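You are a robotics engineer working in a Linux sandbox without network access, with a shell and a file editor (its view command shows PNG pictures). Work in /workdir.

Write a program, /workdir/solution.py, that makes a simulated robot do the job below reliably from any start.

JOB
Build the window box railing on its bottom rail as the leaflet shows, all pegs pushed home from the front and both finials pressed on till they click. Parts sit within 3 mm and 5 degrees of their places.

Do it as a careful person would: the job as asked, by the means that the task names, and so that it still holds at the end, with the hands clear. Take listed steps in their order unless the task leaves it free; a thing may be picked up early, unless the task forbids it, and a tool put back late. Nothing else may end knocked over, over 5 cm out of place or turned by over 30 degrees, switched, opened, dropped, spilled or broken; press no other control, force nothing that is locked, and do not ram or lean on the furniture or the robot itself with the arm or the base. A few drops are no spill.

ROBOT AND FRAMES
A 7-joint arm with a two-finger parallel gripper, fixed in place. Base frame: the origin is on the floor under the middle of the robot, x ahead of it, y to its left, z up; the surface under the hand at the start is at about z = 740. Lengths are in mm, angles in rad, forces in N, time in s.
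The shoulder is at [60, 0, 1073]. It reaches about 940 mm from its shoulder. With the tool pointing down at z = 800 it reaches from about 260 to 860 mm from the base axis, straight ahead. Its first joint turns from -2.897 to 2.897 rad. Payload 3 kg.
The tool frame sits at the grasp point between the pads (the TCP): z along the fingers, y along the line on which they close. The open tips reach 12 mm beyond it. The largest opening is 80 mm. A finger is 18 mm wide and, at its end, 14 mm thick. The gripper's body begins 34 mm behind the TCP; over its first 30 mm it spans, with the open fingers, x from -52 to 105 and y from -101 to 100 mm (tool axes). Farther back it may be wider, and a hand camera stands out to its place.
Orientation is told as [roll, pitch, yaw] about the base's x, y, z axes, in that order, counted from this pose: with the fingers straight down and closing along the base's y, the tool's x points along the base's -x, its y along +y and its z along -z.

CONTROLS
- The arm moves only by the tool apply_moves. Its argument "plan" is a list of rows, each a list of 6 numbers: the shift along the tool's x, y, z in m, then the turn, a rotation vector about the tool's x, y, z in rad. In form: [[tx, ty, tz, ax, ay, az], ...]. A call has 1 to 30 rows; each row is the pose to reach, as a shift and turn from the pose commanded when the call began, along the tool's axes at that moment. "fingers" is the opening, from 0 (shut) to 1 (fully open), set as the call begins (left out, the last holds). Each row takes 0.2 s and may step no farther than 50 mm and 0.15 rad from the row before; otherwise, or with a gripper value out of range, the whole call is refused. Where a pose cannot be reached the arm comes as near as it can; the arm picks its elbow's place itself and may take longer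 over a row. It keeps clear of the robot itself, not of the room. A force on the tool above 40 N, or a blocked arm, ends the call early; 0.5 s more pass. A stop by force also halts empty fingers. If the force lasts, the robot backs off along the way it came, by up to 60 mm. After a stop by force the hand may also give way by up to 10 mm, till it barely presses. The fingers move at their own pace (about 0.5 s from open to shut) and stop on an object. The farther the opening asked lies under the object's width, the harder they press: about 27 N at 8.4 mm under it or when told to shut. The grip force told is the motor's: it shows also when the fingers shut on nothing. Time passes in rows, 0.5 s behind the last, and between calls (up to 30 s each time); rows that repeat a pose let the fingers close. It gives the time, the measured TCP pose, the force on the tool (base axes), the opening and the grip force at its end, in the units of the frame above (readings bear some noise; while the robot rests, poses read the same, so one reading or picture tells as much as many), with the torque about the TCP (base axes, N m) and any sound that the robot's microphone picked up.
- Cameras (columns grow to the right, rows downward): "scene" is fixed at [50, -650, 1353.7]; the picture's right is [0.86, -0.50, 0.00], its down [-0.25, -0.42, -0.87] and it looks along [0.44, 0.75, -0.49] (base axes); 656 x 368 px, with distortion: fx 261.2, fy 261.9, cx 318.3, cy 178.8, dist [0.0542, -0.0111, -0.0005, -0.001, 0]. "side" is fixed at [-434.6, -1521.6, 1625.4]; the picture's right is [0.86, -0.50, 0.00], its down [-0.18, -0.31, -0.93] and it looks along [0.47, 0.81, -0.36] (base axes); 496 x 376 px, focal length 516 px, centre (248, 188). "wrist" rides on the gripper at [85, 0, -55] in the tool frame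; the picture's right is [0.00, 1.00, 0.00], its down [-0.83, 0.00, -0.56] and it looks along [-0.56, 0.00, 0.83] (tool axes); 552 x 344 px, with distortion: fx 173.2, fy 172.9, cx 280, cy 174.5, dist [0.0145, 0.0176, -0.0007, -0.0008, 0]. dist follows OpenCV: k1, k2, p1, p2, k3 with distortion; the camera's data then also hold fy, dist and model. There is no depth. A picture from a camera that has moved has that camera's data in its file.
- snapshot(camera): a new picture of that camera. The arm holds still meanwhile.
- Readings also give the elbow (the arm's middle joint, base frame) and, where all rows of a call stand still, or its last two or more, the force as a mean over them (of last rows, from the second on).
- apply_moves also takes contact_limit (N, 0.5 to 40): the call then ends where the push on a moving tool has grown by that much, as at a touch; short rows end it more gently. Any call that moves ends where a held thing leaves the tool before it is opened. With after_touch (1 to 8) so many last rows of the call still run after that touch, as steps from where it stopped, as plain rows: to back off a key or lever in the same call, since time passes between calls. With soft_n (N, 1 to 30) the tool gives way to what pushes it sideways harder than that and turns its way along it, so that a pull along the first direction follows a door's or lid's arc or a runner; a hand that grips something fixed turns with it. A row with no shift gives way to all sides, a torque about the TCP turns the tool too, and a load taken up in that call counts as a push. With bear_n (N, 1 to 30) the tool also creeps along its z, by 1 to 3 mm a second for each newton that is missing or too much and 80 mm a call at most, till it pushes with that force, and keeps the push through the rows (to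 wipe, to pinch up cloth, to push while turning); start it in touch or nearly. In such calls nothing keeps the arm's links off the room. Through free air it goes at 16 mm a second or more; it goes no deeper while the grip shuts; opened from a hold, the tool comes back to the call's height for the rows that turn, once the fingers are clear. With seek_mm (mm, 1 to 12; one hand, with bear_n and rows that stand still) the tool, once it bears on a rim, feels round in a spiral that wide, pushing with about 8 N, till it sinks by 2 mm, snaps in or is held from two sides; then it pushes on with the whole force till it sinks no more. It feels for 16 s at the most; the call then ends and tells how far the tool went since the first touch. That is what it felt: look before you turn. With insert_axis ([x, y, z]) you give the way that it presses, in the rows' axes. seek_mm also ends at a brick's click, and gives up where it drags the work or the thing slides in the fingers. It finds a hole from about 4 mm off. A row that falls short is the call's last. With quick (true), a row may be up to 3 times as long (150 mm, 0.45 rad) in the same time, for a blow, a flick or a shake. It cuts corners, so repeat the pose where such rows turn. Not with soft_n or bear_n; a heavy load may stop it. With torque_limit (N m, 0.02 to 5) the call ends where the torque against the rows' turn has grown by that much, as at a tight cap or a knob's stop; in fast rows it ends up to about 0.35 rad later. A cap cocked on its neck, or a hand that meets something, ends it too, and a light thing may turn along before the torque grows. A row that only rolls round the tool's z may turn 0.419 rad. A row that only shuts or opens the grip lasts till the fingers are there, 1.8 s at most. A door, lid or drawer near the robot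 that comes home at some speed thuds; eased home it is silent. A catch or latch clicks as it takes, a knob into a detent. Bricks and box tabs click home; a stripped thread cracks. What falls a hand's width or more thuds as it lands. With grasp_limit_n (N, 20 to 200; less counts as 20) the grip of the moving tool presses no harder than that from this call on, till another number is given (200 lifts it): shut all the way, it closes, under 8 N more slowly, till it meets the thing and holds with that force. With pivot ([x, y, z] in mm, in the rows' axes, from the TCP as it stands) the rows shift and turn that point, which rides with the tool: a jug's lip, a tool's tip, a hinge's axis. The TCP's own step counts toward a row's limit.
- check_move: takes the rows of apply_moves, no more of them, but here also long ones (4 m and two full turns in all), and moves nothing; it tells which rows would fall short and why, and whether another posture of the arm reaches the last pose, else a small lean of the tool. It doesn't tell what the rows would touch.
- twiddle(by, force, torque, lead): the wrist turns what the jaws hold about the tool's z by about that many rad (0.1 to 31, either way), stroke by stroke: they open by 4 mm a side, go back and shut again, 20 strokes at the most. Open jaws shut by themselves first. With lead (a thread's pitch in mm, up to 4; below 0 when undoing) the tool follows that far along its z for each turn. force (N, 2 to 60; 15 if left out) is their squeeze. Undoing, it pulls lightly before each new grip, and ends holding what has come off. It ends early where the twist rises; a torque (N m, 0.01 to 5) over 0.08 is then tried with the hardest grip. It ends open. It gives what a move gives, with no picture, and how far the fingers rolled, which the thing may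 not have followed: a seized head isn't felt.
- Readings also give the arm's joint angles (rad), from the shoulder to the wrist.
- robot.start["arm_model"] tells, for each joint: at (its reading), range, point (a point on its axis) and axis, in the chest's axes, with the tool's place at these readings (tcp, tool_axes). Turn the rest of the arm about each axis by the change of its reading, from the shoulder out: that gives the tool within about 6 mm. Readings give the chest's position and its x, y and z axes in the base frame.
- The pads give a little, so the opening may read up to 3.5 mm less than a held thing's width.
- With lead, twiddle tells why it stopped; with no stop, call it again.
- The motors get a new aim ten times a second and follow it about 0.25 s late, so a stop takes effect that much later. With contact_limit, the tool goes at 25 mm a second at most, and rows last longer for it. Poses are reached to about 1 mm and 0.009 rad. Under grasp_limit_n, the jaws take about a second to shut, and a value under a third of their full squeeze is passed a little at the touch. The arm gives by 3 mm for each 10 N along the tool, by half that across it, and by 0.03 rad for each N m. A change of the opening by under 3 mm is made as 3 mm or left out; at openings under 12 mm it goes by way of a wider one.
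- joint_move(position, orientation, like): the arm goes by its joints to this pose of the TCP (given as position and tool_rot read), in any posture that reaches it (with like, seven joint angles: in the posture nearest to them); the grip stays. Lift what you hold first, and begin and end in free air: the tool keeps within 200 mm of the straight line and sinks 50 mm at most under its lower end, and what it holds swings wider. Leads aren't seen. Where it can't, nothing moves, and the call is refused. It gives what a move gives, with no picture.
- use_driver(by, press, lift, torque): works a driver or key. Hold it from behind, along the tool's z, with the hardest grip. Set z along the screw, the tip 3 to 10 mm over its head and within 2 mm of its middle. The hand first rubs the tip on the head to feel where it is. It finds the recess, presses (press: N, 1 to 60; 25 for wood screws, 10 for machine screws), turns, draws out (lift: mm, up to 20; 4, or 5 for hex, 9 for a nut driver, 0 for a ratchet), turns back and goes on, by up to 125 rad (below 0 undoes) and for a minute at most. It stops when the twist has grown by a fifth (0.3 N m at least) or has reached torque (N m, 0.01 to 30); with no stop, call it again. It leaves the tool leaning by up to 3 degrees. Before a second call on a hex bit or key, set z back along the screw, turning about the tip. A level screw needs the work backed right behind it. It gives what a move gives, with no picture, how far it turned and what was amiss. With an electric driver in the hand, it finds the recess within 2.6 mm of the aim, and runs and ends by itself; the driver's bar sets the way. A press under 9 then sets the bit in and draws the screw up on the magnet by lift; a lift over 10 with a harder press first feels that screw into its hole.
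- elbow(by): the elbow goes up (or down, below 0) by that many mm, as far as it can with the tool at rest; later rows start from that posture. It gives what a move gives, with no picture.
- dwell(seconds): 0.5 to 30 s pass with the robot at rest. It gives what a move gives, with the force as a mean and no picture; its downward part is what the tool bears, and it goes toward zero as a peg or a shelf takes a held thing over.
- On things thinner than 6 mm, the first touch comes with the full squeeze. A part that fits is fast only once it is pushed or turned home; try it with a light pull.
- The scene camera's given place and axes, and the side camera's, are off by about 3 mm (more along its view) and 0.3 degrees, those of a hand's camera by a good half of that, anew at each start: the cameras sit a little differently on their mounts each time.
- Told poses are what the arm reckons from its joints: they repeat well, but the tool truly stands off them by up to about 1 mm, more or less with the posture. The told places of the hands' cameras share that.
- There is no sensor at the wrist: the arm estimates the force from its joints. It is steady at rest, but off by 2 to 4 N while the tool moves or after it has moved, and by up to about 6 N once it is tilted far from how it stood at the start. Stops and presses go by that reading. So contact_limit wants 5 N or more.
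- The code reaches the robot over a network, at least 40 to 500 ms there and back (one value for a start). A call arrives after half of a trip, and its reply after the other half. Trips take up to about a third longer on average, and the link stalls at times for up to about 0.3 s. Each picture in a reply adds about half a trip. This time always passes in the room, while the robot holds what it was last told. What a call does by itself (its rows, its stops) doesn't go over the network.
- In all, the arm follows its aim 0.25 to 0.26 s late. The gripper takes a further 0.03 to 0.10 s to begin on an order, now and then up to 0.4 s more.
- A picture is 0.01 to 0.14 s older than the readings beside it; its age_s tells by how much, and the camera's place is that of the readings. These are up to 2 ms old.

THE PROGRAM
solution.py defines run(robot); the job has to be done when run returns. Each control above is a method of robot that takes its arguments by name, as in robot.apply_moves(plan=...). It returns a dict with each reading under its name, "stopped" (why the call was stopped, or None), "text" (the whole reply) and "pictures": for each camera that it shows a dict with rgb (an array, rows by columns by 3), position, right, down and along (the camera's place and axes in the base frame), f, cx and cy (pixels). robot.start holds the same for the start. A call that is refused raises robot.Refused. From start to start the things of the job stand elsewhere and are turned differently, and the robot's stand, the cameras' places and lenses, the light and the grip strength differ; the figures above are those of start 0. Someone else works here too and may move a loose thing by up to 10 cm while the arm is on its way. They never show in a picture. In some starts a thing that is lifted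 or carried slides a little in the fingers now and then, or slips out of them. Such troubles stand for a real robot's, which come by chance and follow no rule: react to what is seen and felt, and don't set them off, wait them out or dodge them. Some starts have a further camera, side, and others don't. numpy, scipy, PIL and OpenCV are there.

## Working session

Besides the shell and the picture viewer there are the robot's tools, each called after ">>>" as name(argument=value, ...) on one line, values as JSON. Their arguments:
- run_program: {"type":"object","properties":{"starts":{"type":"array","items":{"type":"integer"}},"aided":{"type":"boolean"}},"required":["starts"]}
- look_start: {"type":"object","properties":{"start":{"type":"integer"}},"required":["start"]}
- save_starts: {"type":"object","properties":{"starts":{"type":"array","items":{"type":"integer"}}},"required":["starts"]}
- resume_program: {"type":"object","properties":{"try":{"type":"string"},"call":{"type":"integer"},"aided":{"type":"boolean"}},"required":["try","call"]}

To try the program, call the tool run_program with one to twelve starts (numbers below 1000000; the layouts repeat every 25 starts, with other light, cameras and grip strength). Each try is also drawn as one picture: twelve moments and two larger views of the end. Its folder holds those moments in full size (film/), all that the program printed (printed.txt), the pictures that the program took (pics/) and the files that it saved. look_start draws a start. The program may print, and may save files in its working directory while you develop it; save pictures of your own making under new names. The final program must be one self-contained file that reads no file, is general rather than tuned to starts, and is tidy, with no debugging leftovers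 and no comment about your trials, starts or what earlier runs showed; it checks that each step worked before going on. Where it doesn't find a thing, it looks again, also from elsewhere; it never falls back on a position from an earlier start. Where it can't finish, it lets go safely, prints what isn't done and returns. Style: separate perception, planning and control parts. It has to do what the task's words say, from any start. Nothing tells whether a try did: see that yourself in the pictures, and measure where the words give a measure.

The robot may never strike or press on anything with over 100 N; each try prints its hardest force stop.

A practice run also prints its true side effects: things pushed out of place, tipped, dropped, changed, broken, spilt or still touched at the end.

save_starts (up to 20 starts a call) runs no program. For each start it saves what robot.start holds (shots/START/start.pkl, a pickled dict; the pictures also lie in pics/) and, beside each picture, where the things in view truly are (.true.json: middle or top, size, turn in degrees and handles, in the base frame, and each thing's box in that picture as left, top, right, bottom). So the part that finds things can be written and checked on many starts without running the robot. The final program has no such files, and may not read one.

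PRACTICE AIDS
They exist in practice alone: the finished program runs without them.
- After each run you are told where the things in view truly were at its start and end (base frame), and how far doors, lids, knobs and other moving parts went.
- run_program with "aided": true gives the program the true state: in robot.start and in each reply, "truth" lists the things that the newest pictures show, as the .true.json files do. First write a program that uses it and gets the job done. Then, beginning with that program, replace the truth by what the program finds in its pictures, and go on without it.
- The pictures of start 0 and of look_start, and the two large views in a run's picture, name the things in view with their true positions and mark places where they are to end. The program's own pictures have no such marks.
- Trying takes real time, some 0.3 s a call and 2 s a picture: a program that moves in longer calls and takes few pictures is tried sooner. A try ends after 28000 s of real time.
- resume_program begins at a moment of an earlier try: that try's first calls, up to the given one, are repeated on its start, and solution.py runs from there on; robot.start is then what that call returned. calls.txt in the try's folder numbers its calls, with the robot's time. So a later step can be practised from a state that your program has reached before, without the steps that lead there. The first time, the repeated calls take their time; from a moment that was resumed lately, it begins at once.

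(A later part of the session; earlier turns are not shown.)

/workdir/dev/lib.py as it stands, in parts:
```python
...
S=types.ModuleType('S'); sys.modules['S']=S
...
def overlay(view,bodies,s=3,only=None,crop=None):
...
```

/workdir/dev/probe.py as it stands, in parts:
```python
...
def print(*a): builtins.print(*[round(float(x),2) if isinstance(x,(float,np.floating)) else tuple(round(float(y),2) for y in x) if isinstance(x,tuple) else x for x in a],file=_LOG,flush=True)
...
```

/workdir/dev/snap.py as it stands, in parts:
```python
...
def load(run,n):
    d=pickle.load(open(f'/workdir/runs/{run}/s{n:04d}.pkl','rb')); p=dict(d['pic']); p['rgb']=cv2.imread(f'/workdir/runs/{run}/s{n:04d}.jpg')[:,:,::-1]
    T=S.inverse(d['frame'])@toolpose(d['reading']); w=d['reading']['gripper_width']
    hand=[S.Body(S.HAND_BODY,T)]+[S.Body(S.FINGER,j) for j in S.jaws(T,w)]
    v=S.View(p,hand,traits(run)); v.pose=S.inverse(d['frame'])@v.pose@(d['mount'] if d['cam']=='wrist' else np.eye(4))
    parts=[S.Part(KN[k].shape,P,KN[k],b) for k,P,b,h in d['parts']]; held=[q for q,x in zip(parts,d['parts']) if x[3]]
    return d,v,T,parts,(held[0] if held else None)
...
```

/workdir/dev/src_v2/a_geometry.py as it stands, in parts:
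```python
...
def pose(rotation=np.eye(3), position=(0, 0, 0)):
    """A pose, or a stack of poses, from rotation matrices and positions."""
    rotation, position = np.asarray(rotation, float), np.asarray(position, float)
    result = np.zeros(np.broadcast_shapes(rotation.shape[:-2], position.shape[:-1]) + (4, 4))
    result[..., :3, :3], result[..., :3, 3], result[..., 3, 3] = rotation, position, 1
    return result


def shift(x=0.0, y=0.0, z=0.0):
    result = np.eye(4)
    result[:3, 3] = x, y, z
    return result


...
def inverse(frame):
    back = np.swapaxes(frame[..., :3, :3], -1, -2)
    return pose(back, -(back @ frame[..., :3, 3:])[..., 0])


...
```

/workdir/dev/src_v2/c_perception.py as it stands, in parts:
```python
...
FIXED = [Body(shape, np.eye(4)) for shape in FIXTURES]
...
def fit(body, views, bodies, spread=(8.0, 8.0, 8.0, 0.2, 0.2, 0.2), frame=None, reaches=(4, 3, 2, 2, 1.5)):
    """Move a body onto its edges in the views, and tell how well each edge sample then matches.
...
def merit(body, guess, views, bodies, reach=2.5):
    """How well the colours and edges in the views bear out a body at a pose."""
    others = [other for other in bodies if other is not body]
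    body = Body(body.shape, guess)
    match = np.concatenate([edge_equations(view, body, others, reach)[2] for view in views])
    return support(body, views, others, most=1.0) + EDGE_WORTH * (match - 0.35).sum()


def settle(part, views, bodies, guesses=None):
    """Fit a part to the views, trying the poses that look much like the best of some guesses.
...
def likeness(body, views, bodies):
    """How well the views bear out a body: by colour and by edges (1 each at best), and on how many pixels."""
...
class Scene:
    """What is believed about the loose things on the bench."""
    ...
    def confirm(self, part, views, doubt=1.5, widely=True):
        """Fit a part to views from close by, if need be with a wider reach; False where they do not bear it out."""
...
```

View /workdir/v/a.png

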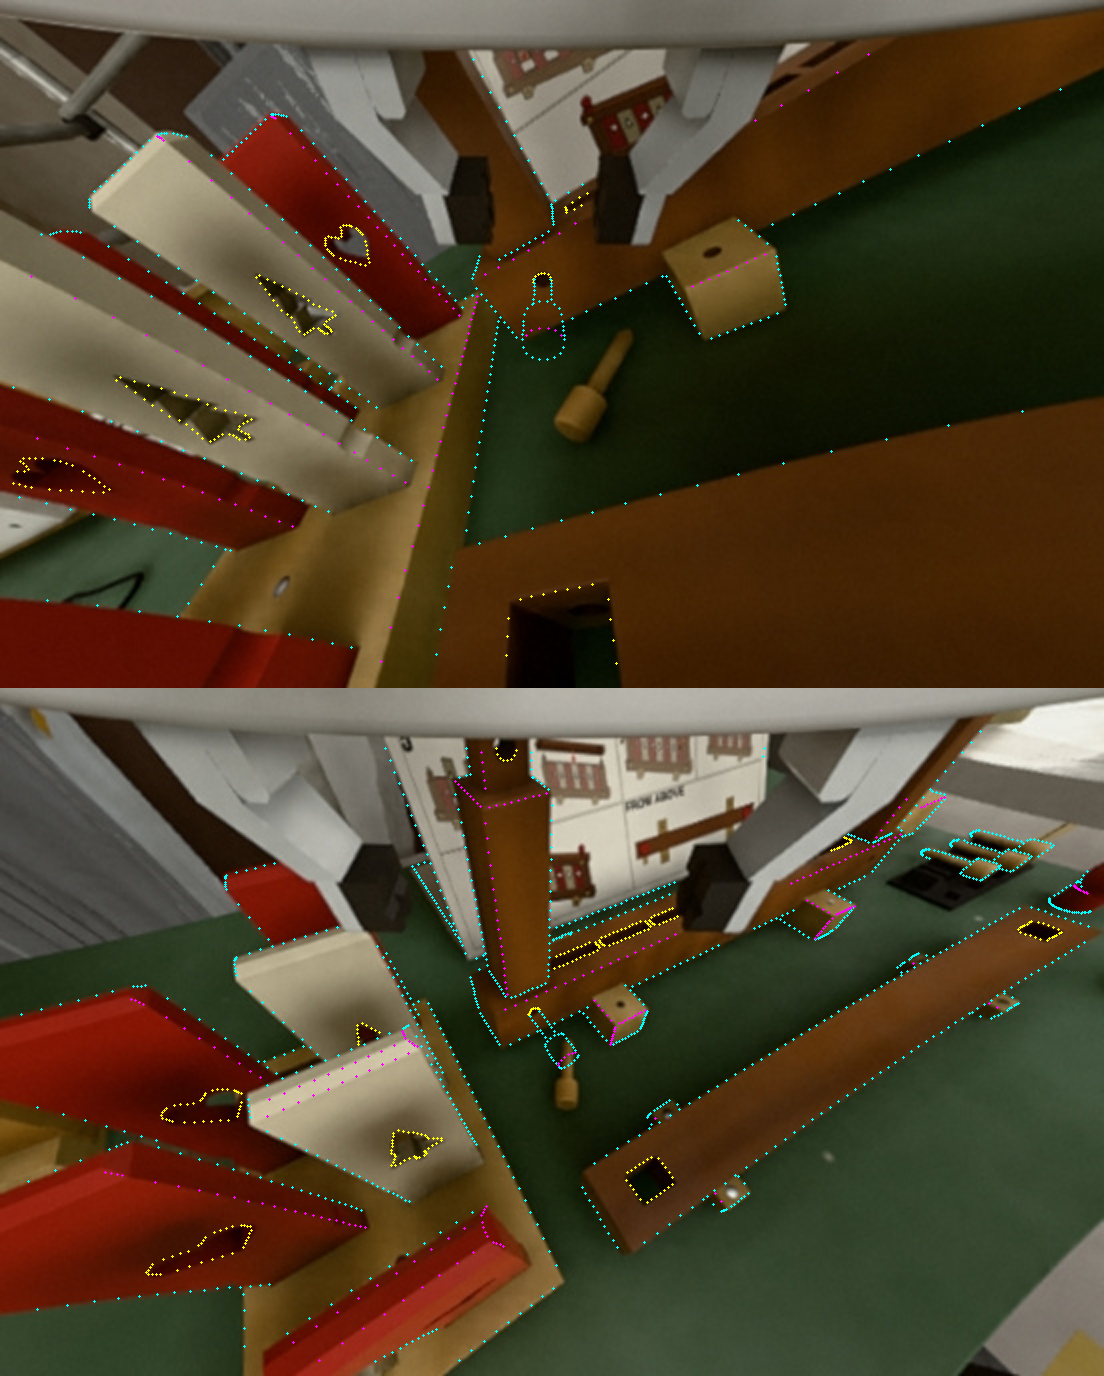

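```bash
cd /workdir/dev && grep -n -A1 -E '# (111|114|119|125) snap' ../runs/036_start327/log.txt | cut -c1-150; python - <<'EOF'
from snap import *
ims=[]
for n in (111,114,119,125):
    d,v,T,parts,held=load('036_start327',n); b=S.FIXED+parts
    p=held or min((p for p in parts if p.kind.name=='peg'),key=lambda p:np.linalg.norm(p.pose[:3,3]-T[:3,3]))
    if held: p.pose=p.pose
    print(n,p.pose[:3].round(2).tolist(), (S.inverse(p.pose)@T)[:3].round(2).tolist())
    ims.append(overlay(v,b,5,only=S.FIXED[:1]+[p],crop=(p.pose[:3,3],560,480)))
cv2.imwrite('/workdir/v/a.png',np.vstack([np.hstack(ims[:2]),np.hstack(ims[2:])]))
EOF
```

```text
130:  # 111 snap
131-  confirm peg True [-0.1 -2.4 -0.1  0.   1.  -5.7] 0.87 0.60 574
--
135:  # 114 snap
136-  confirm peg True [ 0.1 -0.6 -0.   0.   0.  -0.3] 0.86 0.65 620
--
141:  # 119 snap
142-  grip [ 0. -0.  0.  0.  0. -0.] 0.72 0.38 873
--
148:  # 125 snap
149-  grip [ 0.  0.  0. -0.  0.  0.] 0.91 0.39 863
111 [[0.75, 0.0, 0.66, 175.14], [0.64, 0.23, -0.73, -297.3], [-0.15, 0.97, 0.17, 9.74]] [[-0.97, 0.0, 0.26, -39.78], [-0.25, 0.17, -0.95, 55.42], [-0.04, -0.98, -0.17, 9.76]]
114 [[0.73, 0.08, 0.67, 174.99], [0.63, 0.29, -0.72, -297.87], [-0.25, 0.95, 0.17, 7.38]] [[-0.97, 0.0, 0.26, -39.97], [-0.26, 0.18, -0.95, 55.16], [-0.05, -0.98, -0.17, 10.04]]
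119 [[0.73, 0.08, 0.67, 174.89], [0.63, 0.29, -0.72, -297.95], [-0.26, 0.95, 0.17, 46.85]] [[-0.97, -0.0, 0.26, -27.32], [-0.25, 0.17, -0.95, 7.46], [-0.04, -0.98, -0.17, 1.32]]
125 [[1.0, -0.0, 0.0, -58.43], [0.0, -0.34, -0.94, 199.55], [0.0, 0.94, -0.34, 45.55]] [[-0.97, -0.0, 0.26, -27.32], [-0.25, 0.17, -0.95, 7.46], [-0.04, -0.98, -0.17, 1.32]]
```

View /workdir/v/a.png

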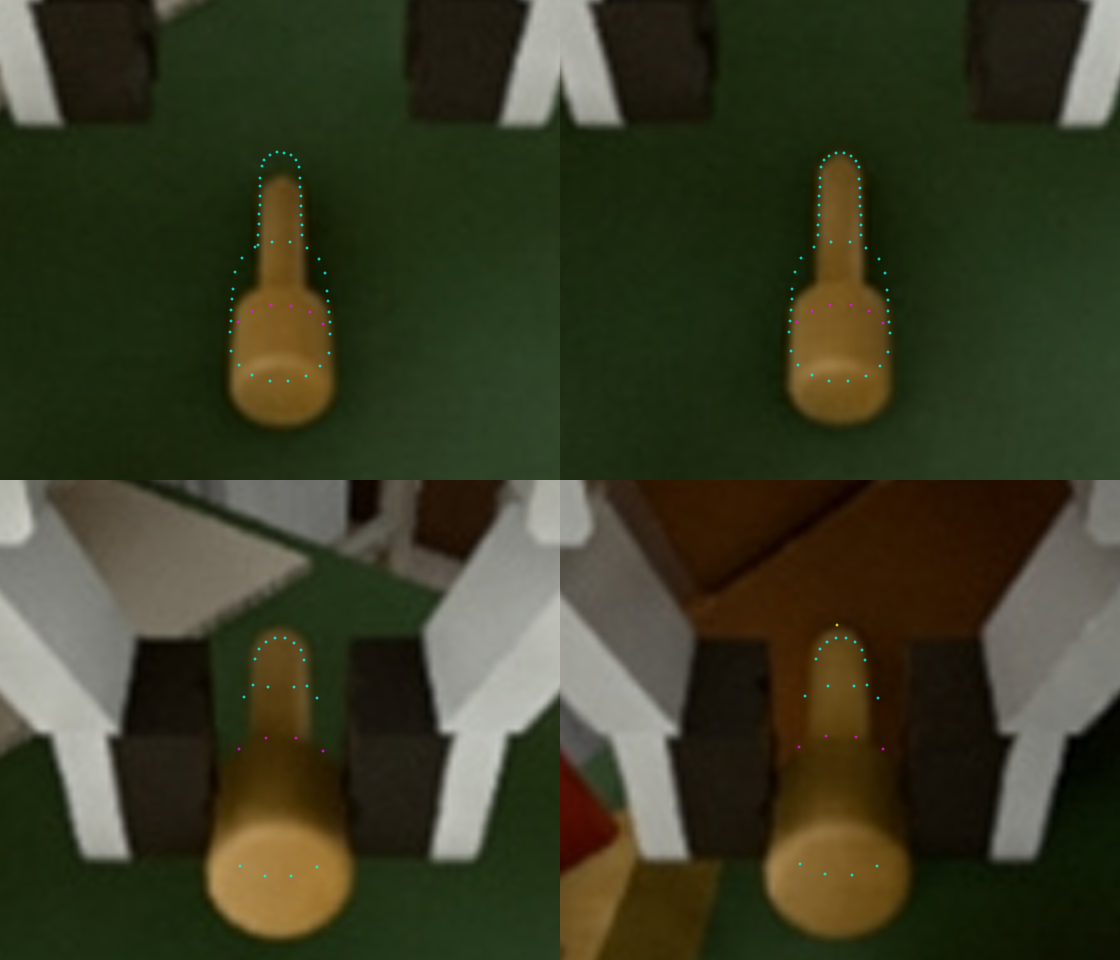

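```bash
cd /workdir && sed -n '/^class Scene/,$p' src/c_perception.py
```

```text
class Scene:
    """What is believed about the loose things on the bench."""

    def __init__(self, random):
        self.parts, self.random = [], random

    @property
    def bodies(self):
        return FIXED + self.parts

    def missing(self, kind):
        return kind.count - sum(part.kind is kind for part in self.parts)

    def update(self, views):
        """Forget what is no longer where it was, fit the rest anew and search for what is missing.

        A part that was built in is given up only if it turns up elsewhere.
        """
        for part in self.parts:
            if part.kind is not LEAFLET:
                fit(part, views, self.bodies, (0.5, 0.5, 0.5, 0.01, 0.01, 0.01), reaches=(3, 2, 1.5))
        doubted = [part for part in self.parts if part.kind is LEAFLET or self.doubts(part, views)]
        self.parts[:] = [part for part in self.parts if part not in doubted]
        backdrop, found = Backdrop(views, self.bodies), []

        def adopt(part):
            self.parts.append(part)
            backdrop.add(part)

        adopt(find_leaflet(backdrop, self.bodies, self.random))
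        for board in boards_in_rack(backdrop, self.bodies):
            if self.missing(board.kind):
                adopt(board)
        for kind in KINDS:
            for guesses in usual_places(kind):
                if self.missing(kind) and self.vacant(guesses[0]):
                    part = likeliest(kind, guesses, views, self.bodies)
                    if self.believable(part, views, strictly=True):
                        adopt(part)
            for _ in range(self.missing(kind) + 2):
                if self.missing(kind):
                    part = search(kind, backdrop, self.bodies, self.random)
                    if self.believable(part, views):
                        adopt(part)
                        found.append(part)
        for part in found if len(found) > 1 else ():
            if part.kind is not PEG:
                settle(part, views, self.bodies)
        for part in doubted:
            if part.built and self.missing(part.kind) and self.vacant(part.pose):
                self.parts.append(part)

    def vacant(self, frame):
        return all(np.linalg.norm((frame - part.pose)[:3, 3]) > 12 for part in self.parts)

    def doubts(self, part, views):
        colour, edges, area = likeness(part, views, self.bodies)
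        return area > 250 and colour + edges < (0.3 if part.built else 0.9)

    def believable(self, part, views, strictly=False):
        """Whether the views show a part; a large one that glare has paled is told by its edges."""
        colour, edges, area = likeness(part, views, self.bodies)
        least_edges = 0.67 if part.kind is PEG else 0.6 if strictly else 0.4
        shown = (colour > 0.5 + 0.2 * strictly and edges > least_edges) or (area > 3000 and edges > 0.7)
        return shown and support(part, views, self.bodies) > max(300, area) and part.pose[1, 3] < 465

    def confirm(self, part, views, doubt=1.5, widely=True):
        """Fit a part to views from close by, if need be with a wider reach; False where they do not bear it out."""
        before = part.pose
        near, wide = (doubt, (5, 4, 3, 2, 1.5), 1.05), (4 * doubt, (12, 9, 7, 5, 4, 3, 2, 1.5), 1.35)
        for spread, reaches, enough in (near, wide) if widely else (near,):
            fit(part, views, self.bodies, np.repeat([spread, spread / 50], 3), reaches=reaches)
            colour, edges, _ = likeness(part, views, self.bodies)
            sunk = place(part.pose, part.shape.vertices)[:, 2].min() < -6
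            if colour > 0.2 and edges > 0.45 and colour + edges > enough and not sunk:
                return True
            part.pose = before
        return False

    def tell_ends(self, post, view):
        """Make sure, from close by, which way round a post lies."""
        rivals = [post.pose @ flip @ roll for flip in (np.eye(4), POST.end_for_end) for roll in turns_about(Z, 4)[:2]]
        post.pose = max(rivals, key=lambda guess: merit(post, guess, [view], self.bodies, 1.5))

    def in_hand(self, part, tool, view, slants, suspect):
        """See whether a held part has slid between the pads; it takes less to think so if the grip is suspect.

        slants tells, as angles from the tool's z toward its x, the ways that have been downward of late.
        """
        others, trials, figures = [body for body in self.bodies if body is not part], [], []
        for slant, depth in itertools.product(slants, range(0, 31, 3)):
            pads = tool @ turn(slant * Y)
            trials.append(trial := Body(part.shape, moved(part.pose, depth * pads[:3, 2])))
            fit(trial, [view], others, (0.5, 0.6, 1.0, 0.005, 0.008, 0.005), pads, (3, 2, 1.5))
            gains = np.minimum(view.gain(*shown_pixels(view, trial, others)), 1.0)
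            match = edge_equations(view, trial, others, 2.0)[2]
            figures.append((gains.sum(), len(gains), (match - 0.3).sum(), len(match)))
        colour, area, edges, length = np.transpose(figures)
        scores = 0.6 * colour / (area.mean() + 1) + edges / (length.mean() + 1)
        best, (margin, least) = trials[scores.argmax()].pose, (0.12, 4.5) if suspect else (0.25, 9.5)
        if scores.max() > scores[0] + margin and apart(best, part.pose)[0] > least:
            part.pose = best
```

```bash
cd /workdir && sed -n '1,/^class Scene/p' src/c_perception.py | sed -n '95,420p'
```

```text
    def __init__(self, picture, hand=(), traits=None):
        rgb = np.asarray(picture["rgb"], np.float32)
        *tint, exposure = camera_traits(rgb) if traits is None else traits
        self.rgb = rgb / np.float32(exposure ** 0.5)
        self.size = self.rgb.shape[1::-1]
        self.focal = picture["f"], picture.get("fy", picture["f"])
        self.centre = picture["cx"] - 0.5, picture["cy"] - 0.5
        self.distortion = tuple(map(float, picture.get("dist", np.zeros(5))))
        axes = np.array([picture["right"], picture["down"], picture["along"]]).T
        self.pose = pose(Rotation.from_matrix(axes).as_matrix(), picture["position"])
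        self.hand = list(hand)
        self.likelihood = material_likelihoods(rgb, tint, exposure)

    @property
    def eye(self):
        return self.pose[:3, 3]

    def reframe(self, frame):
        """Tell the camera's place in another frame, given that frame's pose in the present one."""
        for item in [self] + self.hand:
            item.pose = inverse(frame) @ item.pose

    def project(self, points):
        """Pixels and depths of points."""
        local = (points - self.eye) @ self.pose[:3, :3]
        depth = local[..., 2]
        x, y = (np.clip(local[..., k] / np.maximum(depth, 1e-3), -4, 4) for k in (0, 1))
        k1, k2, p1, p2, k3 = self.distortion
        r2 = np.minimum(x * x + y * y, 4.5)
        gain = 1 + r2 * (k1 + r2 * (k2 + r2 * k3)) + 2 * (p1 * y + p2 * x)
        return np.stack([x * gain + p2 * r2, y * gain + p1 * r2], -1) * self.focal + self.centre, depth

    def rays(self, numbers=slice(None)):
        """The rays through the pixels with these numbers."""
        return pixel_rays(self.size, self.focal, self.centre, self.distortion)[numbers] @ self.pose[:3, :3].T

    def holds(self, pixels, border=0):
        x, y = pixels[..., 0], pixels[..., 1]
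        return (x >= border) & (y >= border) & (x <= self.size[0] - 1 - border) & (y <= self.size[1] - 1 - border)

    def pixels_round(self, body):
        """The numbers of the pixels in a box that holds all of the body's picture."""
        pixels, depth = self.project(place(body.pose, body.shape.bounds.points))
        if depth.max() < 20:
            return np.zeros(0, int)
        pixels = pixels[depth >= 20]
        low = np.clip(pixels.min(0) - 12, 0, self.size).astype(int)
        high = np.clip(pixels.max(0) + 12, 0, self.size).astype(int)
        return (np.arange(low[1], high[1])[:, None] * self.size[0] + np.arange(low[0], high[0])).ravel()

    def gain(self, numbers, material, instead_of):
        """How much better one material accounts for these pixels than another."""
        gain = self.likelihood[material, numbers] - self.likelihood[instead_of, numbers]
        return np.clip(gain, -MOST_GAIN, MOST_GAIN)


def cast(bodies, eye, rays):
    """What each ray meets first: its depth, its material and the number of its body."""
    depth = np.full(len(rays), np.inf)
    material, number = np.full(len(rays), OTHER), np.full(len(rays), -1)
    for k, body in enumerate(bodies):
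        axes = body.pose[:3, :3]
        reach, stuff = body.shape.hit((eye - body.pose[:3, 3]) @ axes, rays @ axes)
        nearer = reach < depth
        depth[nearer], material[nearer], number[nearer] = reach[nearer], stuff[nearer], k
    return depth, material, number


def visible_edges(view, body, bodies):
    """The edge samples of a body that the view shows, with what lies on either side."""
    points, tangents, outward, kind, material = body.shape.edges(place(inverse(body.pose), view.eye))
    points = place(body.pose, points)
    tangents, outward = tangents @ body.pose[:3, :3].T, outward @ body.pose[:3, :3].T
    pixels, depth = view.project(points)
    across = unit(cross(points - view.eye, tangents))
    across *= np.sign((across * outward).sum(1))[:, None]
    along = view.project(points + 0.1 * tangents)[0] - pixels
    normals = unit(along[:, ::-1] * [1, -1])
    normals *= np.sign((normals * (view.project(points + 0.1 * across)[0] - pixels)).sum(1))[:, None]
    keep = np.flatnonzero((depth > 20) & view.holds(pixels, 6)
                          & (np.linalg.norm(along, axis=1) * depth > 0.03 * view.focal[0]))
    rays = (points[keep] - view.eye) / depth[keep, None]
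    step = across[keep] * 2.2 / view.focal[0]
    scene = [body] + [other for other in bodies if other is not body] + view.hand
    hits = cast(scene, view.eye, np.vstack([rays - step, rays, rays + step]))
    reach, stuff, number = (column.reshape(3, -1) for column in hits)
    hidden = (reach[1] < depth[keep] - 2.5) | ((number > 0) & (reach < depth[keep] - 8)).any(0) | (stuff == HAND).any(0)
    hidden |= (kind[keep] != RIM) & (reach[2] < depth[keep] - 8)
    keep, beyond = keep[~hidden], stuff[2][~hidden]
    return dict(index=keep, points=points[keep], pixels=pixels[keep], normals=normals[keep], kind=kind[keep],
                material=material[keep], beyond=beyond, depth=depth[keep])


def find_edges(view, edges, reach):
    """For each edge sample, how many pixels outward the picture shows it, and how surely."""
    steps = np.arange(-reach - 3, reach + 3.1, 0.5)
    normals = edges["normals"][:, None]
    line = edges["pixels"][:, None] + steps[:, None] * normals
    sideways = normals[..., ::-1] * [1, -1]
    colour = sum(cv2.remap(view.rgb, (line + k * sideways).astype(np.float32), None, cv2.INTER_CUBIC,
                           borderMode=cv2.BORDER_REPLICATE) for k in (-0.8, 0, 0.8)) / 3
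    slope = ndimage.gaussian_filter1d(colour, 1.2, axis=1, order=1) * 2
    strength = np.linalg.norm(slope, axis=2)
    strength[edges["kind"] == RIM] *= slope[edges["kind"] == RIM].sum(2) < 0
    peak = (strength >= np.roll(strength, 1, 1)) & (strength > np.roll(strength, -1, 1)) & (abs(steps) <= reach)
    best = (peak * strength * np.exp(-(steps / reach) ** 2)).argmax(1)
    rows = np.arange(len(best))
    before, top, after = (strength[rows, best + k] for k in (-1, 0, 1))
    offset = steps[best] + 0.25 * (after - before) / np.maximum(2 * top - before - after, 1e-6)
    return offset, peak[rows, best] * np.clip((top - 2.5) / 10, 0, 1)


def edge_equations(view, body, bodies, reach):
    """Weighted linear equations for the twist of a body, in its own frame, that fits its edges.

    A seventh unknown is how many pixels its outline looks swollen. Also tells how well each edge
    sample already lies on an edge of the picture.
    """
    edges = visible_edges(view, body, bodies)
    if not len(edges["points"]):
        return np.zeros((0, 7)), np.zeros(0), np.zeros(0)
    offset, sure = find_edges(view, edges, reach)
    points, axes = edges["points"], body.pose[:3, :3]
    slope = np.stack([((view.project(points + 0.1 * axis)[0] - edges["pixels"]) * edges["normals"]).sum(1) / 0.1
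                      for axis in axes.T], 1)
    rows = np.c_[slope, cross(place(inverse(body.pose), points), slope), edges["kind"] == OUTLINE]
    weight = np.sqrt(sure / (1 + (offset / (0.3 * reach)) ** 2)) / EDGE_NOISE
    return rows * weight[:, None], offset * weight, sure * np.exp(-(offset / (0.6 * reach)) ** 2)


def twist_map(frame):
    """The matrix that tells a twist given in a frame as a twist in that frame's parent."""
    axes = frame[:3, :3]
    return np.block([[axes, cross(frame[:3, 3], axes.T).T], [np.zeros((3, 3)), axes]])


def fit(body, views, bodies, spread=(8.0, 8.0, 8.0, 0.2, 0.2, 0.2), frame=None, reaches=(4, 3, 2, 2, 1.5)):
    """Move a body onto its edges in the views, and tell how well each edge sample then matches.

    spread is the doubt about its pose beforehand, as a twist in the given frame (or its own).
    """
    first = body.pose
    prior = twist_map(np.eye(4) if frame is None else inverse(frame) @ first) / np.array(spread)[:, None]
    for reach in reaches:
        rows, offsets, match = map(np.concatenate, zip(*(edge_equations(view, body, bodies, reach) for view in views)))
        offsets = np.r_[offsets, -prior @ to_twist(inverse(first) @ body.pose), 0]
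        system = np.vstack([rows, linalg.block_diag(prior, 1 / SWELLING)])
        body.pose = body.pose @ from_twist(np.linalg.lstsq(system, offsets, rcond=None)[0][:6])
    return match


def shown_pixels(view, body, bodies):
    """The numbers of the pixels that show a body, with its material and what lies behind it there."""
    numbers = view.pixels_round(body)
    depth, material, _ = cast([body], view.eye, view.rays(numbers))
    numbers, depth, material = (a[np.isfinite(depth)] for a in (numbers, depth, material))
    others = [other for other in bodies if other is not body] + view.hand
    behind, backdrop, _ = cast(others, view.eye, view.rays(numbers))
    shown = (depth < behind) & (backdrop != HAND)
    return numbers[shown], material[shown], backdrop[shown]


def support(body, views, bodies, most=MOST_GAIN):
    """How much better the views' colours are accounted for with the body than without it."""
    return sum(np.minimum(view.gain(*shown_pixels(view, body, bodies)), most).sum() for view in views)


class Backdrop:
    """What the known bodies account for in some views, to score guesses at further things."""

    def __init__(self, views, bodies):
        self.views = views
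        self.layers = [cast(list(bodies) + view.hand, view.eye, view.rays())[:2] for view in views]

    def add(self, body):
        for view, (depth, material) in zip(self.views, self.layers):
            numbers = view.pixels_round(body)
            reach, stuff, _ = cast([body], view.eye, view.rays(numbers))
            nearer = reach < depth[numbers]
            depth[numbers[nearer]], material[numbers[nearer]] = reach[nearer], stuff[nearer]

    def gain(self, points, materials):
        """The gain from having these materials at these points: a mean over the views that show each."""
        total, count = 0, 1.5
        for view, (depth, backdrop) in zip(self.views, self.layers):
            pixels, distance = view.project(points)
            shown = view.holds(pixels) & (distance > 20)
            numbers = ((pixels[..., 1] + 0.5).astype(int) * view.size[0] + (pixels[..., 0] + 0.5).astype(int)) * shown
            behind = backdrop[numbers]
            shown &= (distance < depth[numbers]) & (behind != HAND)
            total = total + shown * view.gain(numbers, materials, behind)
            count = count + (shown & (behind != materials))
        return total / count

    def score(self, guesses, points, materials):
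        placed = points @ np.swapaxes(guesses[..., :3, :3], -1, -2) + guesses[..., None, :3, 3]
        return self.gain(placed, materials).mean(-1)

    def best_poses(self, guesses, points, materials, spread, random):
        """Breed guesses at a pose, in ever fewer families, till the points in their materials gain the most."""
        families = guesses[:, None]
        for scale, count in zip(np.geomspace(1, 0.15, 20), np.geomspace(120, 3, 20).astype(int)):
            scores = self.score(families, points, materials)
            order = np.argsort(-scores.max(1))[:count]
            best = families[order, scores.argmax(1)[order]]
            size = len(best), min(720 // count, 70), 6
            twists = random.normal(size=size) * spread * scale * random.random(size) ** 3
            twists[:, 0] = 0
            families = best[:, None] @ from_twist(twists.reshape(-1, 6)).reshape(*size[:2], 4, 4)
        return best, scores.max(1)[order]


def random_yaws(random, count):
    return turn(np.outer(random.uniform(-np.pi, np.pi, count), Z))


def locate_bench(views, height, random):
    """A first guess at the bench's pose, from the colours of what is fixed on it, and its score."""
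    points, materials = bench_pattern(FIXED + [Body(LEAFLET.shape, LEAFLET_PLACE)], 330, 200, random)
    guesses = random_yaws(random, 30000)
    bearing = np.arctan2(guesses[:, 1, 0], guesses[:, 0, 0]) + random.uniform(-0.9, 0.9, len(guesses))
    distance = random.uniform(400, 850, len(guesses))
    guesses[:, :3, 3] = np.c_[distance * np.cos(bearing), distance * np.sin(bearing), np.full(len(guesses), height)]
    backdrop = Backdrop(views, [])
    scores = np.concatenate([backdrop.score(batch, points[::3], materials[::3])
                             for batch in np.array_split(guesses, 10)])
    found, scores = backdrop.best_poses(guesses[np.argsort(-scores)[:1000]], points, materials,
                                        np.array([150, 150, 0, 0, 0, 0.4]), random)
    return found[0], scores[0]


def bench_pattern(bodies, count, margin, random):
    """Points on top of the bench and some bodies on it, with their materials, near to where the colour changes."""
    spots = np.stack(np.meshgrid(*map(np.arange, BENCH_LOW - 9, BENCH_HIGH - 80, (3, 3)), [0.0]), -1)[:, :, 0]
    eye = np.array([0.0, 0.0, 1e5])
    depth, material, _ = cast(bodies, eye, spots.reshape(-1, 3) - eye)
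    colours, width = material.reshape(spots.shape[:2]), 1 + 2 * int(margin / 3)
    near = (ndimage.maximum_filter(colours, width) != ndimage.minimum_filter(colours, width)).ravel()
    chosen = np.concatenate([random.choice(np.flatnonzero(near & (material == stuff)), share * count // 9)
                             for stuff, share in ((GREEN, 3), (BROWN, 2), (TAN, 2), (PAPER, 1), (BLACK, 1))
                             if stuff in material])
    return eye + depth[chosen, None] * (spots.reshape(-1, 3)[chosen] - eye), material[chosen]


def calibrate(views, bodies, mount=np.eye(4)):
    """Fit the views to the landmarks' edges: where the bench is, and how the camera sits on the hand.

    Each view is corrected in place. Gives the bench's pose in the frame that the views had, the
    camera's offset from its told pose, and the share of edge samples that match.
    """
    told = [view.pose @ inverse(mount) for view in views]
    spread = np.r_[30, 30, 10, 0.002, 0.002, 0.1, [1.5] * 3, [0.004] * 3, ([0.3] * 3 + [0.001] * 3) * len(views)]
    twists = np.zeros((2 + len(views), 6))
    twists[1] = to_twist(mount)
    for reach in (7, 5, 4, 3, 2, 2, 1.5, 1.5):
        system, offsets, matches = [np.diag(1 / spread)], [-twists.ravel() / spread], []
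        for (k, view), landmark in itertools.product(enumerate(views), FIXED[:len(LANDMARKS)]):
            rows, offset, match = edge_equations(view, landmark, bodies, reach)
            block = np.zeros((len(rows), 2 + len(views), 6))
            block[:, 0] = rows[:, :6]
            block[:, 1] = block[:, 2 + k] = -rows[:, :6] @ twist_map(view.pose)
            system.append(block.reshape(len(rows), spread.size))
            offsets.append(offset)
            matches.append(match)
        twists += np.linalg.lstsq(np.vstack(system), np.concatenate(offsets), rcond=None)[0].reshape(-1, 6)
        bench, mount, *errors = from_twist(twists)
        for view, first, error in zip(views, told, errors):
            view.pose = inverse(bench) @ first @ mount @ error
    for body in (body for view in views for body in view.hand):
        body.pose = inverse(bench) @ body.pose
    return bench, mount, np.concatenate(matches).mean()


def skin_points(shape, random, count=70):
    """Points just under a shape's surface, more of them toward its ends, with their materials."""
    low, high = shape.vertices.min(0), shape.vertices.max(0)
    shares = np.where(high - low > 100, random.beta(0.5, 0.5, (90 * count, 3)), random.random((90 * count, 3)))
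    points = low + shares * (high - low)
    distances = np.array([solid.distance(points) for solid in shape.solids])
    skin = np.flatnonzero(abs(distances.min(0) + 1.5) < 1.2)[:count]
    return points[skin], np.array([solid.material for solid in shape.solids])[distances.argmin(0)[skin]]


def merit(body, guess, views, bodies, reach=2.5):
    """How well the colours and edges in the views bear out a body at a pose."""
    others = [other for other in bodies if other is not body]
    body = Body(body.shape, guess)
    match = np.concatenate([edge_equations(view, body, others, reach)[2] for view in views])
    return support(body, views, others, most=1.0) + EDGE_WORTH * (match - 0.35).sum()


def settle(part, views, bodies, guesses=None):
    """Fit a part to the views, trying the poses that look much like the best of some guesses.

    Edges alone would not turn it end for end, slide it along its length or roll it over.
    """
    def fitted(guess):
        part.pose = guess
        fit(part, views, bodies)
        return part.pose

    def best(choices, reach=2.5):
        return max(choices, key=lambda guess: merit(part, guess, views, bodies, reach))

    found, results = best([fitted(guess) for guess in ([part.pose] if guesses is None else guesses)]), []
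    ends = found, found @ part.kind.end_for_end
    for guess in [end for end in ends if end[2, 2] > -0.75] or ends:
        for changes in part.kind.lookalikes:
            guess = fitted(best(guess @ changes))
        results.append(fitted(guess))
    part.pose = best(results, 1.5)


def search(kind, backdrop, bodies, random):
    """The likeliest part of a kind among what the backdrop leaves unexplained."""
    points, materials = skin_points(kind.shape, random)
    spots = np.mgrid[-320:330:9, -470:490:9, 5:100:11].reshape(3, -1).T.astype(float)
    gain = backdrop.gain(spots, kind.shape.solids[0].material)
    seeds = spots[random.choice(np.argsort(-gain)[:kind.shape.vertices.std(0).max().astype(int) * 12], 3000)]
    guesses = random_yaws(random, len(seeds)) @ np.array(kind.rests)[random.integers(len(kind.rests), size=len(seeds))]
    guesses[:, :3, 3] = seeds - (guesses[:, :3, :3] @ random.choice(points, len(seeds))[..., None])[..., 0]
    lowest = (guesses[:, 2, :3] @ kind.shape.vertices.T).min(1)
    guesses[:, 2, 3] = np.where(random.random(len(seeds)) < 0.5, -lowest, np.maximum(guesses[:, 2, 3], -lowest))
    size = np.linalg.norm(points, axis=1).max()
    spread = np.repeat([10 + size / 4, 0.1 + 30 / size], 3)
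    found, _ = backdrop.best_poses(guesses, points, materials, spread, random)
```

```bash
cd /workdir && grep -n "lookalikes\|end_for_end" -A2 src/b_models.py | head -70; sed -n '/^def search/,/^class Scene/p' src/c_perception.py | tail -52; grep -n -B8 -A1 'CONFIRM peg True \[ 0.2  3' runs/036_start327/log.txt | cut -c1-150
```

```text
247:    end_for_end: np.ndarray
248:    lookalikes: list         # series of further changes of pose that leave it looking much the same
249-    rests: list              # the attitudes in which it is found on a level top, the steadiest first
250-    grasps: Grasps = None
def likeliest(kind, guesses, views, bodies):
    """A part at the best of some poses that are each nearly right or quite wrong."""
    part = Part(kind.shape, guesses[0], kind)
    part.pose = max(guesses, key=lambda guess: merit(part, guess, views, bodies))
    fit(part, views, bodies, (1.5, 1.5, 1.5, 0.02, 0.02, 0.02), reaches=(2, 2, 1.5))
    return part


def boards_in_rack(backdrop, bodies):
    """The boards that stand or lean in the rack, told by the colours of their tops or else by their edges."""
    top = np.mgrid[0:1, -16:17:4, 62:75:4].reshape(3, -1).T
    leans = turn(np.outer(np.arange(-4, 5, 2), DEG * Y)) @ shift(z=78)
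    boards = {}
    for x, y in RACK_SLOTS:
        guesses = shift(x, y, RACK_FLOOR) @ leans
        gains = [backdrop.score(guesses, top, kind.shape.solids[0].material) for kind in (HEART, FIR)]
        if np.max(gains) > 0.1 and all(np.linalg.norm(body.pose[:2, 3] - (x, y)) > 12 for body in bodies):
            kind = (HEART, FIR)[np.max(gains, 1).argmax()]
            boards[Part(kind.shape, guesses[np.max(gains, 0).argmax()], kind)] = np.max(gains)
    bodies = bodies + list(boards)
    for board in boards:
        guesses = shift(*board.pose[:3, 3]) @ shift(*board.pose[:3, 2] * -78) @ leans
        board.pose = max(guesses, key=lambda guess: merit(board, guess, backdrop.views, bodies))
        fit(board, backdrop.views, bodies, (2.0, 2.0, 0.5, 0.02, 0.04, 0.03), reaches=(2, 1.5))
    return [board for board in sorted(boards, key=boards.get, reverse=True)
            if boards[board] > 0.6 or likeness(board, backdrop.views, bodies)[1] > 0.4]


def find_leaflet(backdrop, bodies, random):
    """The leaflet, which stands somewhere behind the rail."""
    level = np.array([1.0, 1.0, 0.0, 0.0, 0.0, 0.003])
    guesses = LEAFLET_PLACE @ from_twist(random.normal(size=(1000, 6)) * 60 * level)
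    found, _ = backdrop.best_poses(guesses, *skin_points(LEAFLET.shape, random, 200), 60 * level, random)
    leaflet = Part(LEAFLET.shape, found[0], LEAFLET)
    fit(leaflet, backdrop.views, bodies, 20 * level + 1e-4, reaches=(7, 5, 4, 3, 2, 2))
    return leaflet


def likeness(body, views, bodies):
    """How well the views bear out a body: by colour and by edges (1 each at best), and on how many pixels."""
    gains, area = [], 0
    for view in views:
        numbers, material, _ = shown_pixels(view, body, bodies)
        inner = np.isin(numbers[:, None] + np.add.outer([-1, 1], [-view.size[0], view.size[0]]).ravel(), numbers).all(1)
        gains.append(np.minimum(view.gain(numbers[inner], material[inner], OTHER), 1.0))
        area += len(numbers)
    gains = np.concatenate(gains)
    match = np.concatenate([edge_equations(view, body, bodies, 2.5)[2] for view in views])
    return gains.sum() / (len(gains) + 1), match.sum() / (len(match) + 1), area


class Scene:
82-  # 71 joint 126.3 {} [  74.3 -310.9  136.6] F [ 0. -1. -0.] w 14.6 0.06  
83-  # 72 apply 127.8 {'plan': 5} [ 137.7 -310.6   72.1] F [ 0. -0. -0.] w 14.6   
84-  # 73 apply 129.6 {'plan': 6, 'contact_limit': 12.0} [ 158.9 -312.    51.1] F [ 1. -0.  0.] w 14.6   
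85-  # 74 apply 132.9 {'plan': 20, 'contact_limit': 8.0} [ 159.4 -310.9   18.4] F [-1.  1.  2.] w 14.6  stopped in row 13:  
86-  # 75 apply 134.0 {'plan': 9, 'contact_limit': 8.0} [ 159.6 -310.9   18.3] F [-1.  1.  3.] w 14.6  stopped in row 3:  
87-  # 76 apply 135.0 {'plan': 1, 'fingers': 0.37} [ 159.5 -311.    18.3] F [-1.  0.  2.] w 29.4   
88-  # 77 apply 136.8 {'plan': 6} [ 162.2 -308.2   68. ] F [ 1.  0. -0.] w 29.4   
89-  # 78 snap
90:CONFIRM peg True [ 0.2  3.   0.4  0.   0.6 -3.6] 0.88 0.56 1116
91-move Transfer post [-86, -172, 17] [0, -200, 130] 3.53 t 136.8
```

```bash
cd /workdir && sed -n '236,300p' src/b_models.py; grep -n "slides\|def slid" src/b_models.py | head; cd dev; cat > t_slid.py <<'EOF'
from snap import *
import time
from S import *
def fmt(T): return T[:3,3].round(1).tolist(),T[:3,0].round(2).tolist()
for ns in ((78,),(111,),(114,),(78,111)):
    L=[load('036_start327',n) for n in ns]; d,v,T,parts,held=L[-1]; views=[l[1] for l in L]
    p=min((p for p in parts if p.kind.name=='peg'),key=lambda p:np.linalg.norm(p.pose[:3,3]-T[:3,3]))
    sc=Scene(np.random.default_rng(0)); sc.parts=parts; first=p.pose
    sc.confirm(p,views); print(ns,'confirm',fmt(p.pose),np.round(likeness(p,views,sc.bodies),2),round(merit(p,p.pose,views,sc.bodies,1.5)))
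    t=time.time(); settle(p,views,sc.bodies); print('   settle',fmt(p.pose),np.round(likeness(p,views,sc.bodies),2),round(merit(p,p.pose,views,sc.bodies,1.5)),round(time.time()-t,1))
EOF
python t_slid.py
```

```text
    return Grasps(tools, np.zeros(len(tools)), 5.0 * blunt)


@dataclass(eq=False)
class Kind:
    """A kind of part in the kit."""
    name: str
    count: int
    shape: Shape
    boxes: Boxes             # its bulk, for keeping clear of it
    symmetries: np.ndarray   # the turns that leave it as it is
    end_for_end: np.ndarray
    lookalikes: list         # series of further changes of pose that leave it looking much the same
    rests: list              # the attitudes in which it is found on a level top, the steadiest first
    grasps: Grasps = None
    presses: Grasps = None


UPSIDE_DOWN, ON_ITS_SIDE = turn(np.pi * X), turn(90 * DEG * X)


def post_kind():
    low, high = POST_SHOULDERS
    boxes = Boxes.between(((-17, -17, low), (17, 17, high)), ((-8, -11, -100.5), (8, 11, 86)),
                          ((-5, -5, 86), (5, 5, 100.5), 2))
    body = np.outer([-52, -34, -16, 0, 14, 28, 36, 44], Z)
    grasps = pinches(boxes, (X, 34, body, (0, 7, 14)), (Y, 34, body, (0, 7, 14)),
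                     (X, 16, [74 * Z, -84 * Z], (0, 5)), (Y, 22, [74 * Z, -84 * Z], (0, 5)))
    return Kind("post", 2, post_shape(), boxes, turns_about(Z, 2), shift(z=low + high) @ UPSIDE_DOWN,
                [slides(Z, 30), turns_about(Z, 24)[:12], slides(Z, 6)], [FACE_FRONT, ON_ITS_SIDE, np.eye(4)],
                grasps, presses_from_above(100.5 * Z))


def peg_kind():
    boxes = Boxes.between(((-31.5, -8, -8), (PEG_SHOULDER + 1.5, 8, 8), 7.5), ((PEG_SHOULDER, -4, -4), (30.5, 4, 4), 4))
    grasps = pinches(boxes, (Y, 16, np.outer([-21, -25], X), (0, 3, 5.5, 8)), step=5)
    return Kind("peg", 4, peg_shape(), boxes, turns_about(X, 36), HALF_TURN, [], [turn(5 * DEG * Y)],
                grasps, presses_on_head())


def board_kind(name, count, material, motif):
    boxes = Boxes.between(((-5, -23, -78), (5, 23, 78)))
    grasps = pinches(boxes, (X, 10, [56 * Z, 66 * Z], (0, 4)), (Y, 46, np.outer([66, 45, 0], Z), (0, 9, 13, 17)))
    return Kind(name, count, board_shape(material, motif), boxes, turns_about(Z, 2), UPSIDE_DOWN, [slides(Z, 18)],
                [FACE_FRONT, np.eye(4)], grasps, presses_from_above(78 * Z))


def top_rail_kind():
    boxes = Boxes.between(((-RAIL_HALF_WIDTH, -RAIL_HALF_LENGTH, -15), (RAIL_HALF_WIDTH, RAIL_HALF_LENGTH, 15)))
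    grasps = pinches(boxes, (X, 44, np.outer([-24, 0, 24], Y), (0, 6)), step=15)
    return Kind("top rail", 1, top_rail_shape(), boxes, turns_about(Z, 2), UPSIDE_DOWN, [slides(Y, 54)],
                [np.eye(4)], grasps, presses_from_above(15 * Z))


def finial_kind():
    boxes = Boxes.between(((-17, -17, -10), (17, 17, 24), 17), ((-14, -14, -24), (14, 14, -7), 4))
    return Kind("finial", 2, finial_shape(), boxes, turns_about(Z, 24), UPSIDE_DOWN, [],
                [np.eye(4), turn(85 * DEG * Y)], pinches(boxes, (Y, 34, [7 * Z], (0, 3, 6)), step=5),
                presses_from_above(24 * Z))


def leaflet_kind():
    """The leaflet on its stand: not a part of the kit, but it stands loose on the bench."""
    sheet = shift(-100) @ turn(33 * DEG * Y)
    shape = Shape([Loft([rectangle(2, 212), rectangle(2, 212, 317)], PAPER, sheet),
154:def slides(axis, farthest):
265:                [slides(Z, 30), turns_about(Z, 24)[:12], slides(Z, 6)], [FACE_FRONT, ON_ITS_SIDE, np.eye(4)],
279:    return Kind(name, count, board_shape(material, motif), boxes, turns_about(Z, 2), UPSIDE_DOWN, [slides(Z, 18)],
286:    return Kind("top rail", 1, top_rail_shape(), boxes, turns_about(Z, 2), UPSIDE_DOWN, [slides(Y, 54)],
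(78,) confirm ([175.2, -297.2, 9.8], [0.75, 0.64, -0.15]) [   0.87    0.58 1122.  ] 1037
   settle ([178.8, -294.1, 17.1], [0.76, 0.65, -0.05]) [   0.79    0.5  1231.  ] 788 0.1
(111,) confirm ([175.0, -297.9, 7.3], [0.73, 0.63, -0.25]) [  0.88   0.6  575.  ] 619
   settle ([178.6, -294.7, 3.9], [0.72, 0.62, -0.29]) [  0.8    0.63 507.  ] 528 0.1
(114,) confirm ([174.9, -298.0, 6.7], [0.73, 0.63, -0.25]) [  0.87   0.67 620.  ] 768
   settle ([177.5, -295.7, 2.9], [0.74, 0.63, -0.24]) [  0.92   0.63 579.  ] 679 0.1
(78, 111) confirm ([174.2, -298.2, 7.5], [0.74, 0.64, -0.22]) [   0.9     0.63 1688.  ] 1797
   settle ([173.8, -298.5, 6.7], [0.74, 0.63, -0.23]) [   0.92    0.65 1673.  ] 1969 0.1
```

```bash
cd /workdir && sed -n '154,158p' src/b_models.py; cd dev; cat > t_slid.py <<'EOF'
from snap import *
import time
from S import *
def fmt(T): return T[:3,3].round(1).tolist(),T[:3,0].round(2).tolist()
for ns in ((78,),(111,),(114,),(78,111)):
    L=[load('036_start327',n) for n in ns]; d,v,T,parts,held=L[-1]; views=[l[1] for l in L]
    p=min((p for p in parts if p.kind.name=='peg'),key=lambda p:np.linalg.norm(p.pose[:3,3]-T[:3,3]))
    sc=Scene(np.random.default_rng(0)); sc.parts=parts; first=p.pose
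    print(ns,fmt(first))
    for dx in (-15,-12,-9,-6,-3,0,3,6):
        p.pose=first@shift(dx); fit(p,views,sc.bodies,np.repeat([1.5,.03],3),reaches=(5,4,3,2,1.5))
        print('  ',dx,fmt(p.pose),np.round(likeness(p,views,sc.bodies),2),round(merit(p,p.pose,views,sc.bodies,1.5)))
EOF
python t_slid.py
```

```text
def slides(axis, farthest):
    return pose(position=np.outer(np.arange(-farthest, farthest + 1, 6), axis))


@dataclass
(78,) ([174.9, -297.7, 6.8], [0.76, 0.65, -0.09])
   -15 ([164.0, -306.9, 7.7], [0.76, 0.65, -0.09]) [  0.46   0.39 911.  ] 346
   -12 ([166.5, -304.7, 7.4], [0.76, 0.65, -0.09]) [  0.67   0.46 938.  ] 663
   -9 ([168.2, -303.2, 4.3], [0.76, 0.65, -0.02]) [  1.    0.6 898. ] 1173
   -6 ([171.3, -300.7, 6.4], [0.76, 0.65, -0.08]) [  1.     0.83 991.  ] 1667
   -3 ([171.6, -300.4, 7.1], [0.76, 0.65, -0.07]) [  1.     0.83 997.  ] 1666
   0 ([175.2, -297.2, 9.8], [0.75, 0.64, -0.15]) [   0.87    0.58 1122.  ] 1037
   3 ([175.5, -297.0, 8.2], [0.75, 0.65, -0.1]) [   0.78    0.5  1091.  ] 807
   6 ([178.2, -294.7, 7.2], [0.76, 0.65, -0.09]) [   0.47    0.41 1126.  ] 308
(111,) ([175.1, -297.3, 9.7], [0.75, 0.64, -0.15])
   -15 ([166.1, -305.5, 12.7], [0.75, 0.64, -0.14]) [  1.     0.82 744.  ] 1133
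   -12 ([167.5, -304.2, 11.1], [0.75, 0.64, -0.14]) [  1.     0.87 715.  ] 1201
   -9 ([168.7, -303.2, 9.6], [0.75, 0.65, -0.13]) [  1.     0.91 697.  ] 1263
   -6 ([169.8, -302.3, 8.3], [0.75, 0.65, -0.12]) [  1.     0.92 679.  ] 1296
   -3 ([172.3, -300.2, 7.9], [0.74, 0.64, -0.19]) [  0.97   0.66 626.  ] 869
   0 ([175.0, -297.9, 7.3], [0.73, 0.63, -0.25]) [  0.88   0.6  575.  ] 619
   3 ([177.0, -296.1, 6.9], [0.73, 0.63, -0.26]) [  0.79   0.6  551.  ] 514
   6 ([179.1, -294.3, 8.1], [0.75, 0.64, -0.17]) [  0.58   0.44 574.  ] 232
(114,) ([175.0, -297.9, 7.4], [0.73, 0.63, -0.25])
   -15 ([166.9, -304.9, 13.0], [0.75, 0.64, -0.16]) [  1.     0.83 774.  ] 1158
   -12 ([168.2, -303.8, 11.3], [0.75, 0.64, -0.15]) [  1.     0.87 753.  ] 1235
   -9 ([169.1, -303.0, 9.9], [0.75, 0.64, -0.14]) [  1.    0.9 740. ] 1287
   -6 ([170.0, -302.2, 8.5], [0.75, 0.64, -0.14]) [  1.    0.9 725. ] 1299
   -3 ([172.9, -299.7, 8.0], [0.74, 0.63, -0.22]) [  0.94   0.66 660.  ] 871
   0 ([174.9, -298.0, 6.7], [0.73, 0.63, -0.25]) [  0.87   0.67 620.  ] 768
   3 ([176.8, -296.3, 5.4], [0.73, 0.63, -0.28]) [  0.83   0.62 583.  ] 633
   6 ([178.8, -294.6, 4.2], [0.72, 0.62, -0.31]) [  0.75   0.6  542.  ] 509
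(78, 111) ([175.1, -297.3, 9.7], [0.75, 0.64, -0.15])
   -15 ([165.4, -305.9, 13.3], [0.75, 0.64, -0.15]) [   0.5     0.53 1742.  ] 972
   -12 ([167.4, -304.2, 11.1], [0.75, 0.65, -0.14]) [   0.67    0.6  1711.  ] 1510
   -9 ([168.7, -303.1, 9.6], [0.75, 0.65, -0.13]) [   0.77    0.65 1694.  ] 1892
   -6 ([171.2, -300.9, 6.2], [0.75, 0.65, -0.11]) [   1.      0.88 1659.  ] 2901
   -3 ([171.2, -300.9, 6.2], [0.75, 0.65, -0.11]) [   1.      0.88 1659.  ] 2908
   0 ([174.2, -298.2, 7.5], [0.74, 0.64, -0.22]) [   0.9     0.63 1688.  ] 1797
   3 ([176.1, -296.6, 11.2], [0.75, 0.64, -0.16]) [   0.74    0.5  1777.  ] 1135
   6 ([178.4, -294.6, 8.5], [0.75, 0.64, -0.17]) [   0.54    0.45 1747.  ] 630
```

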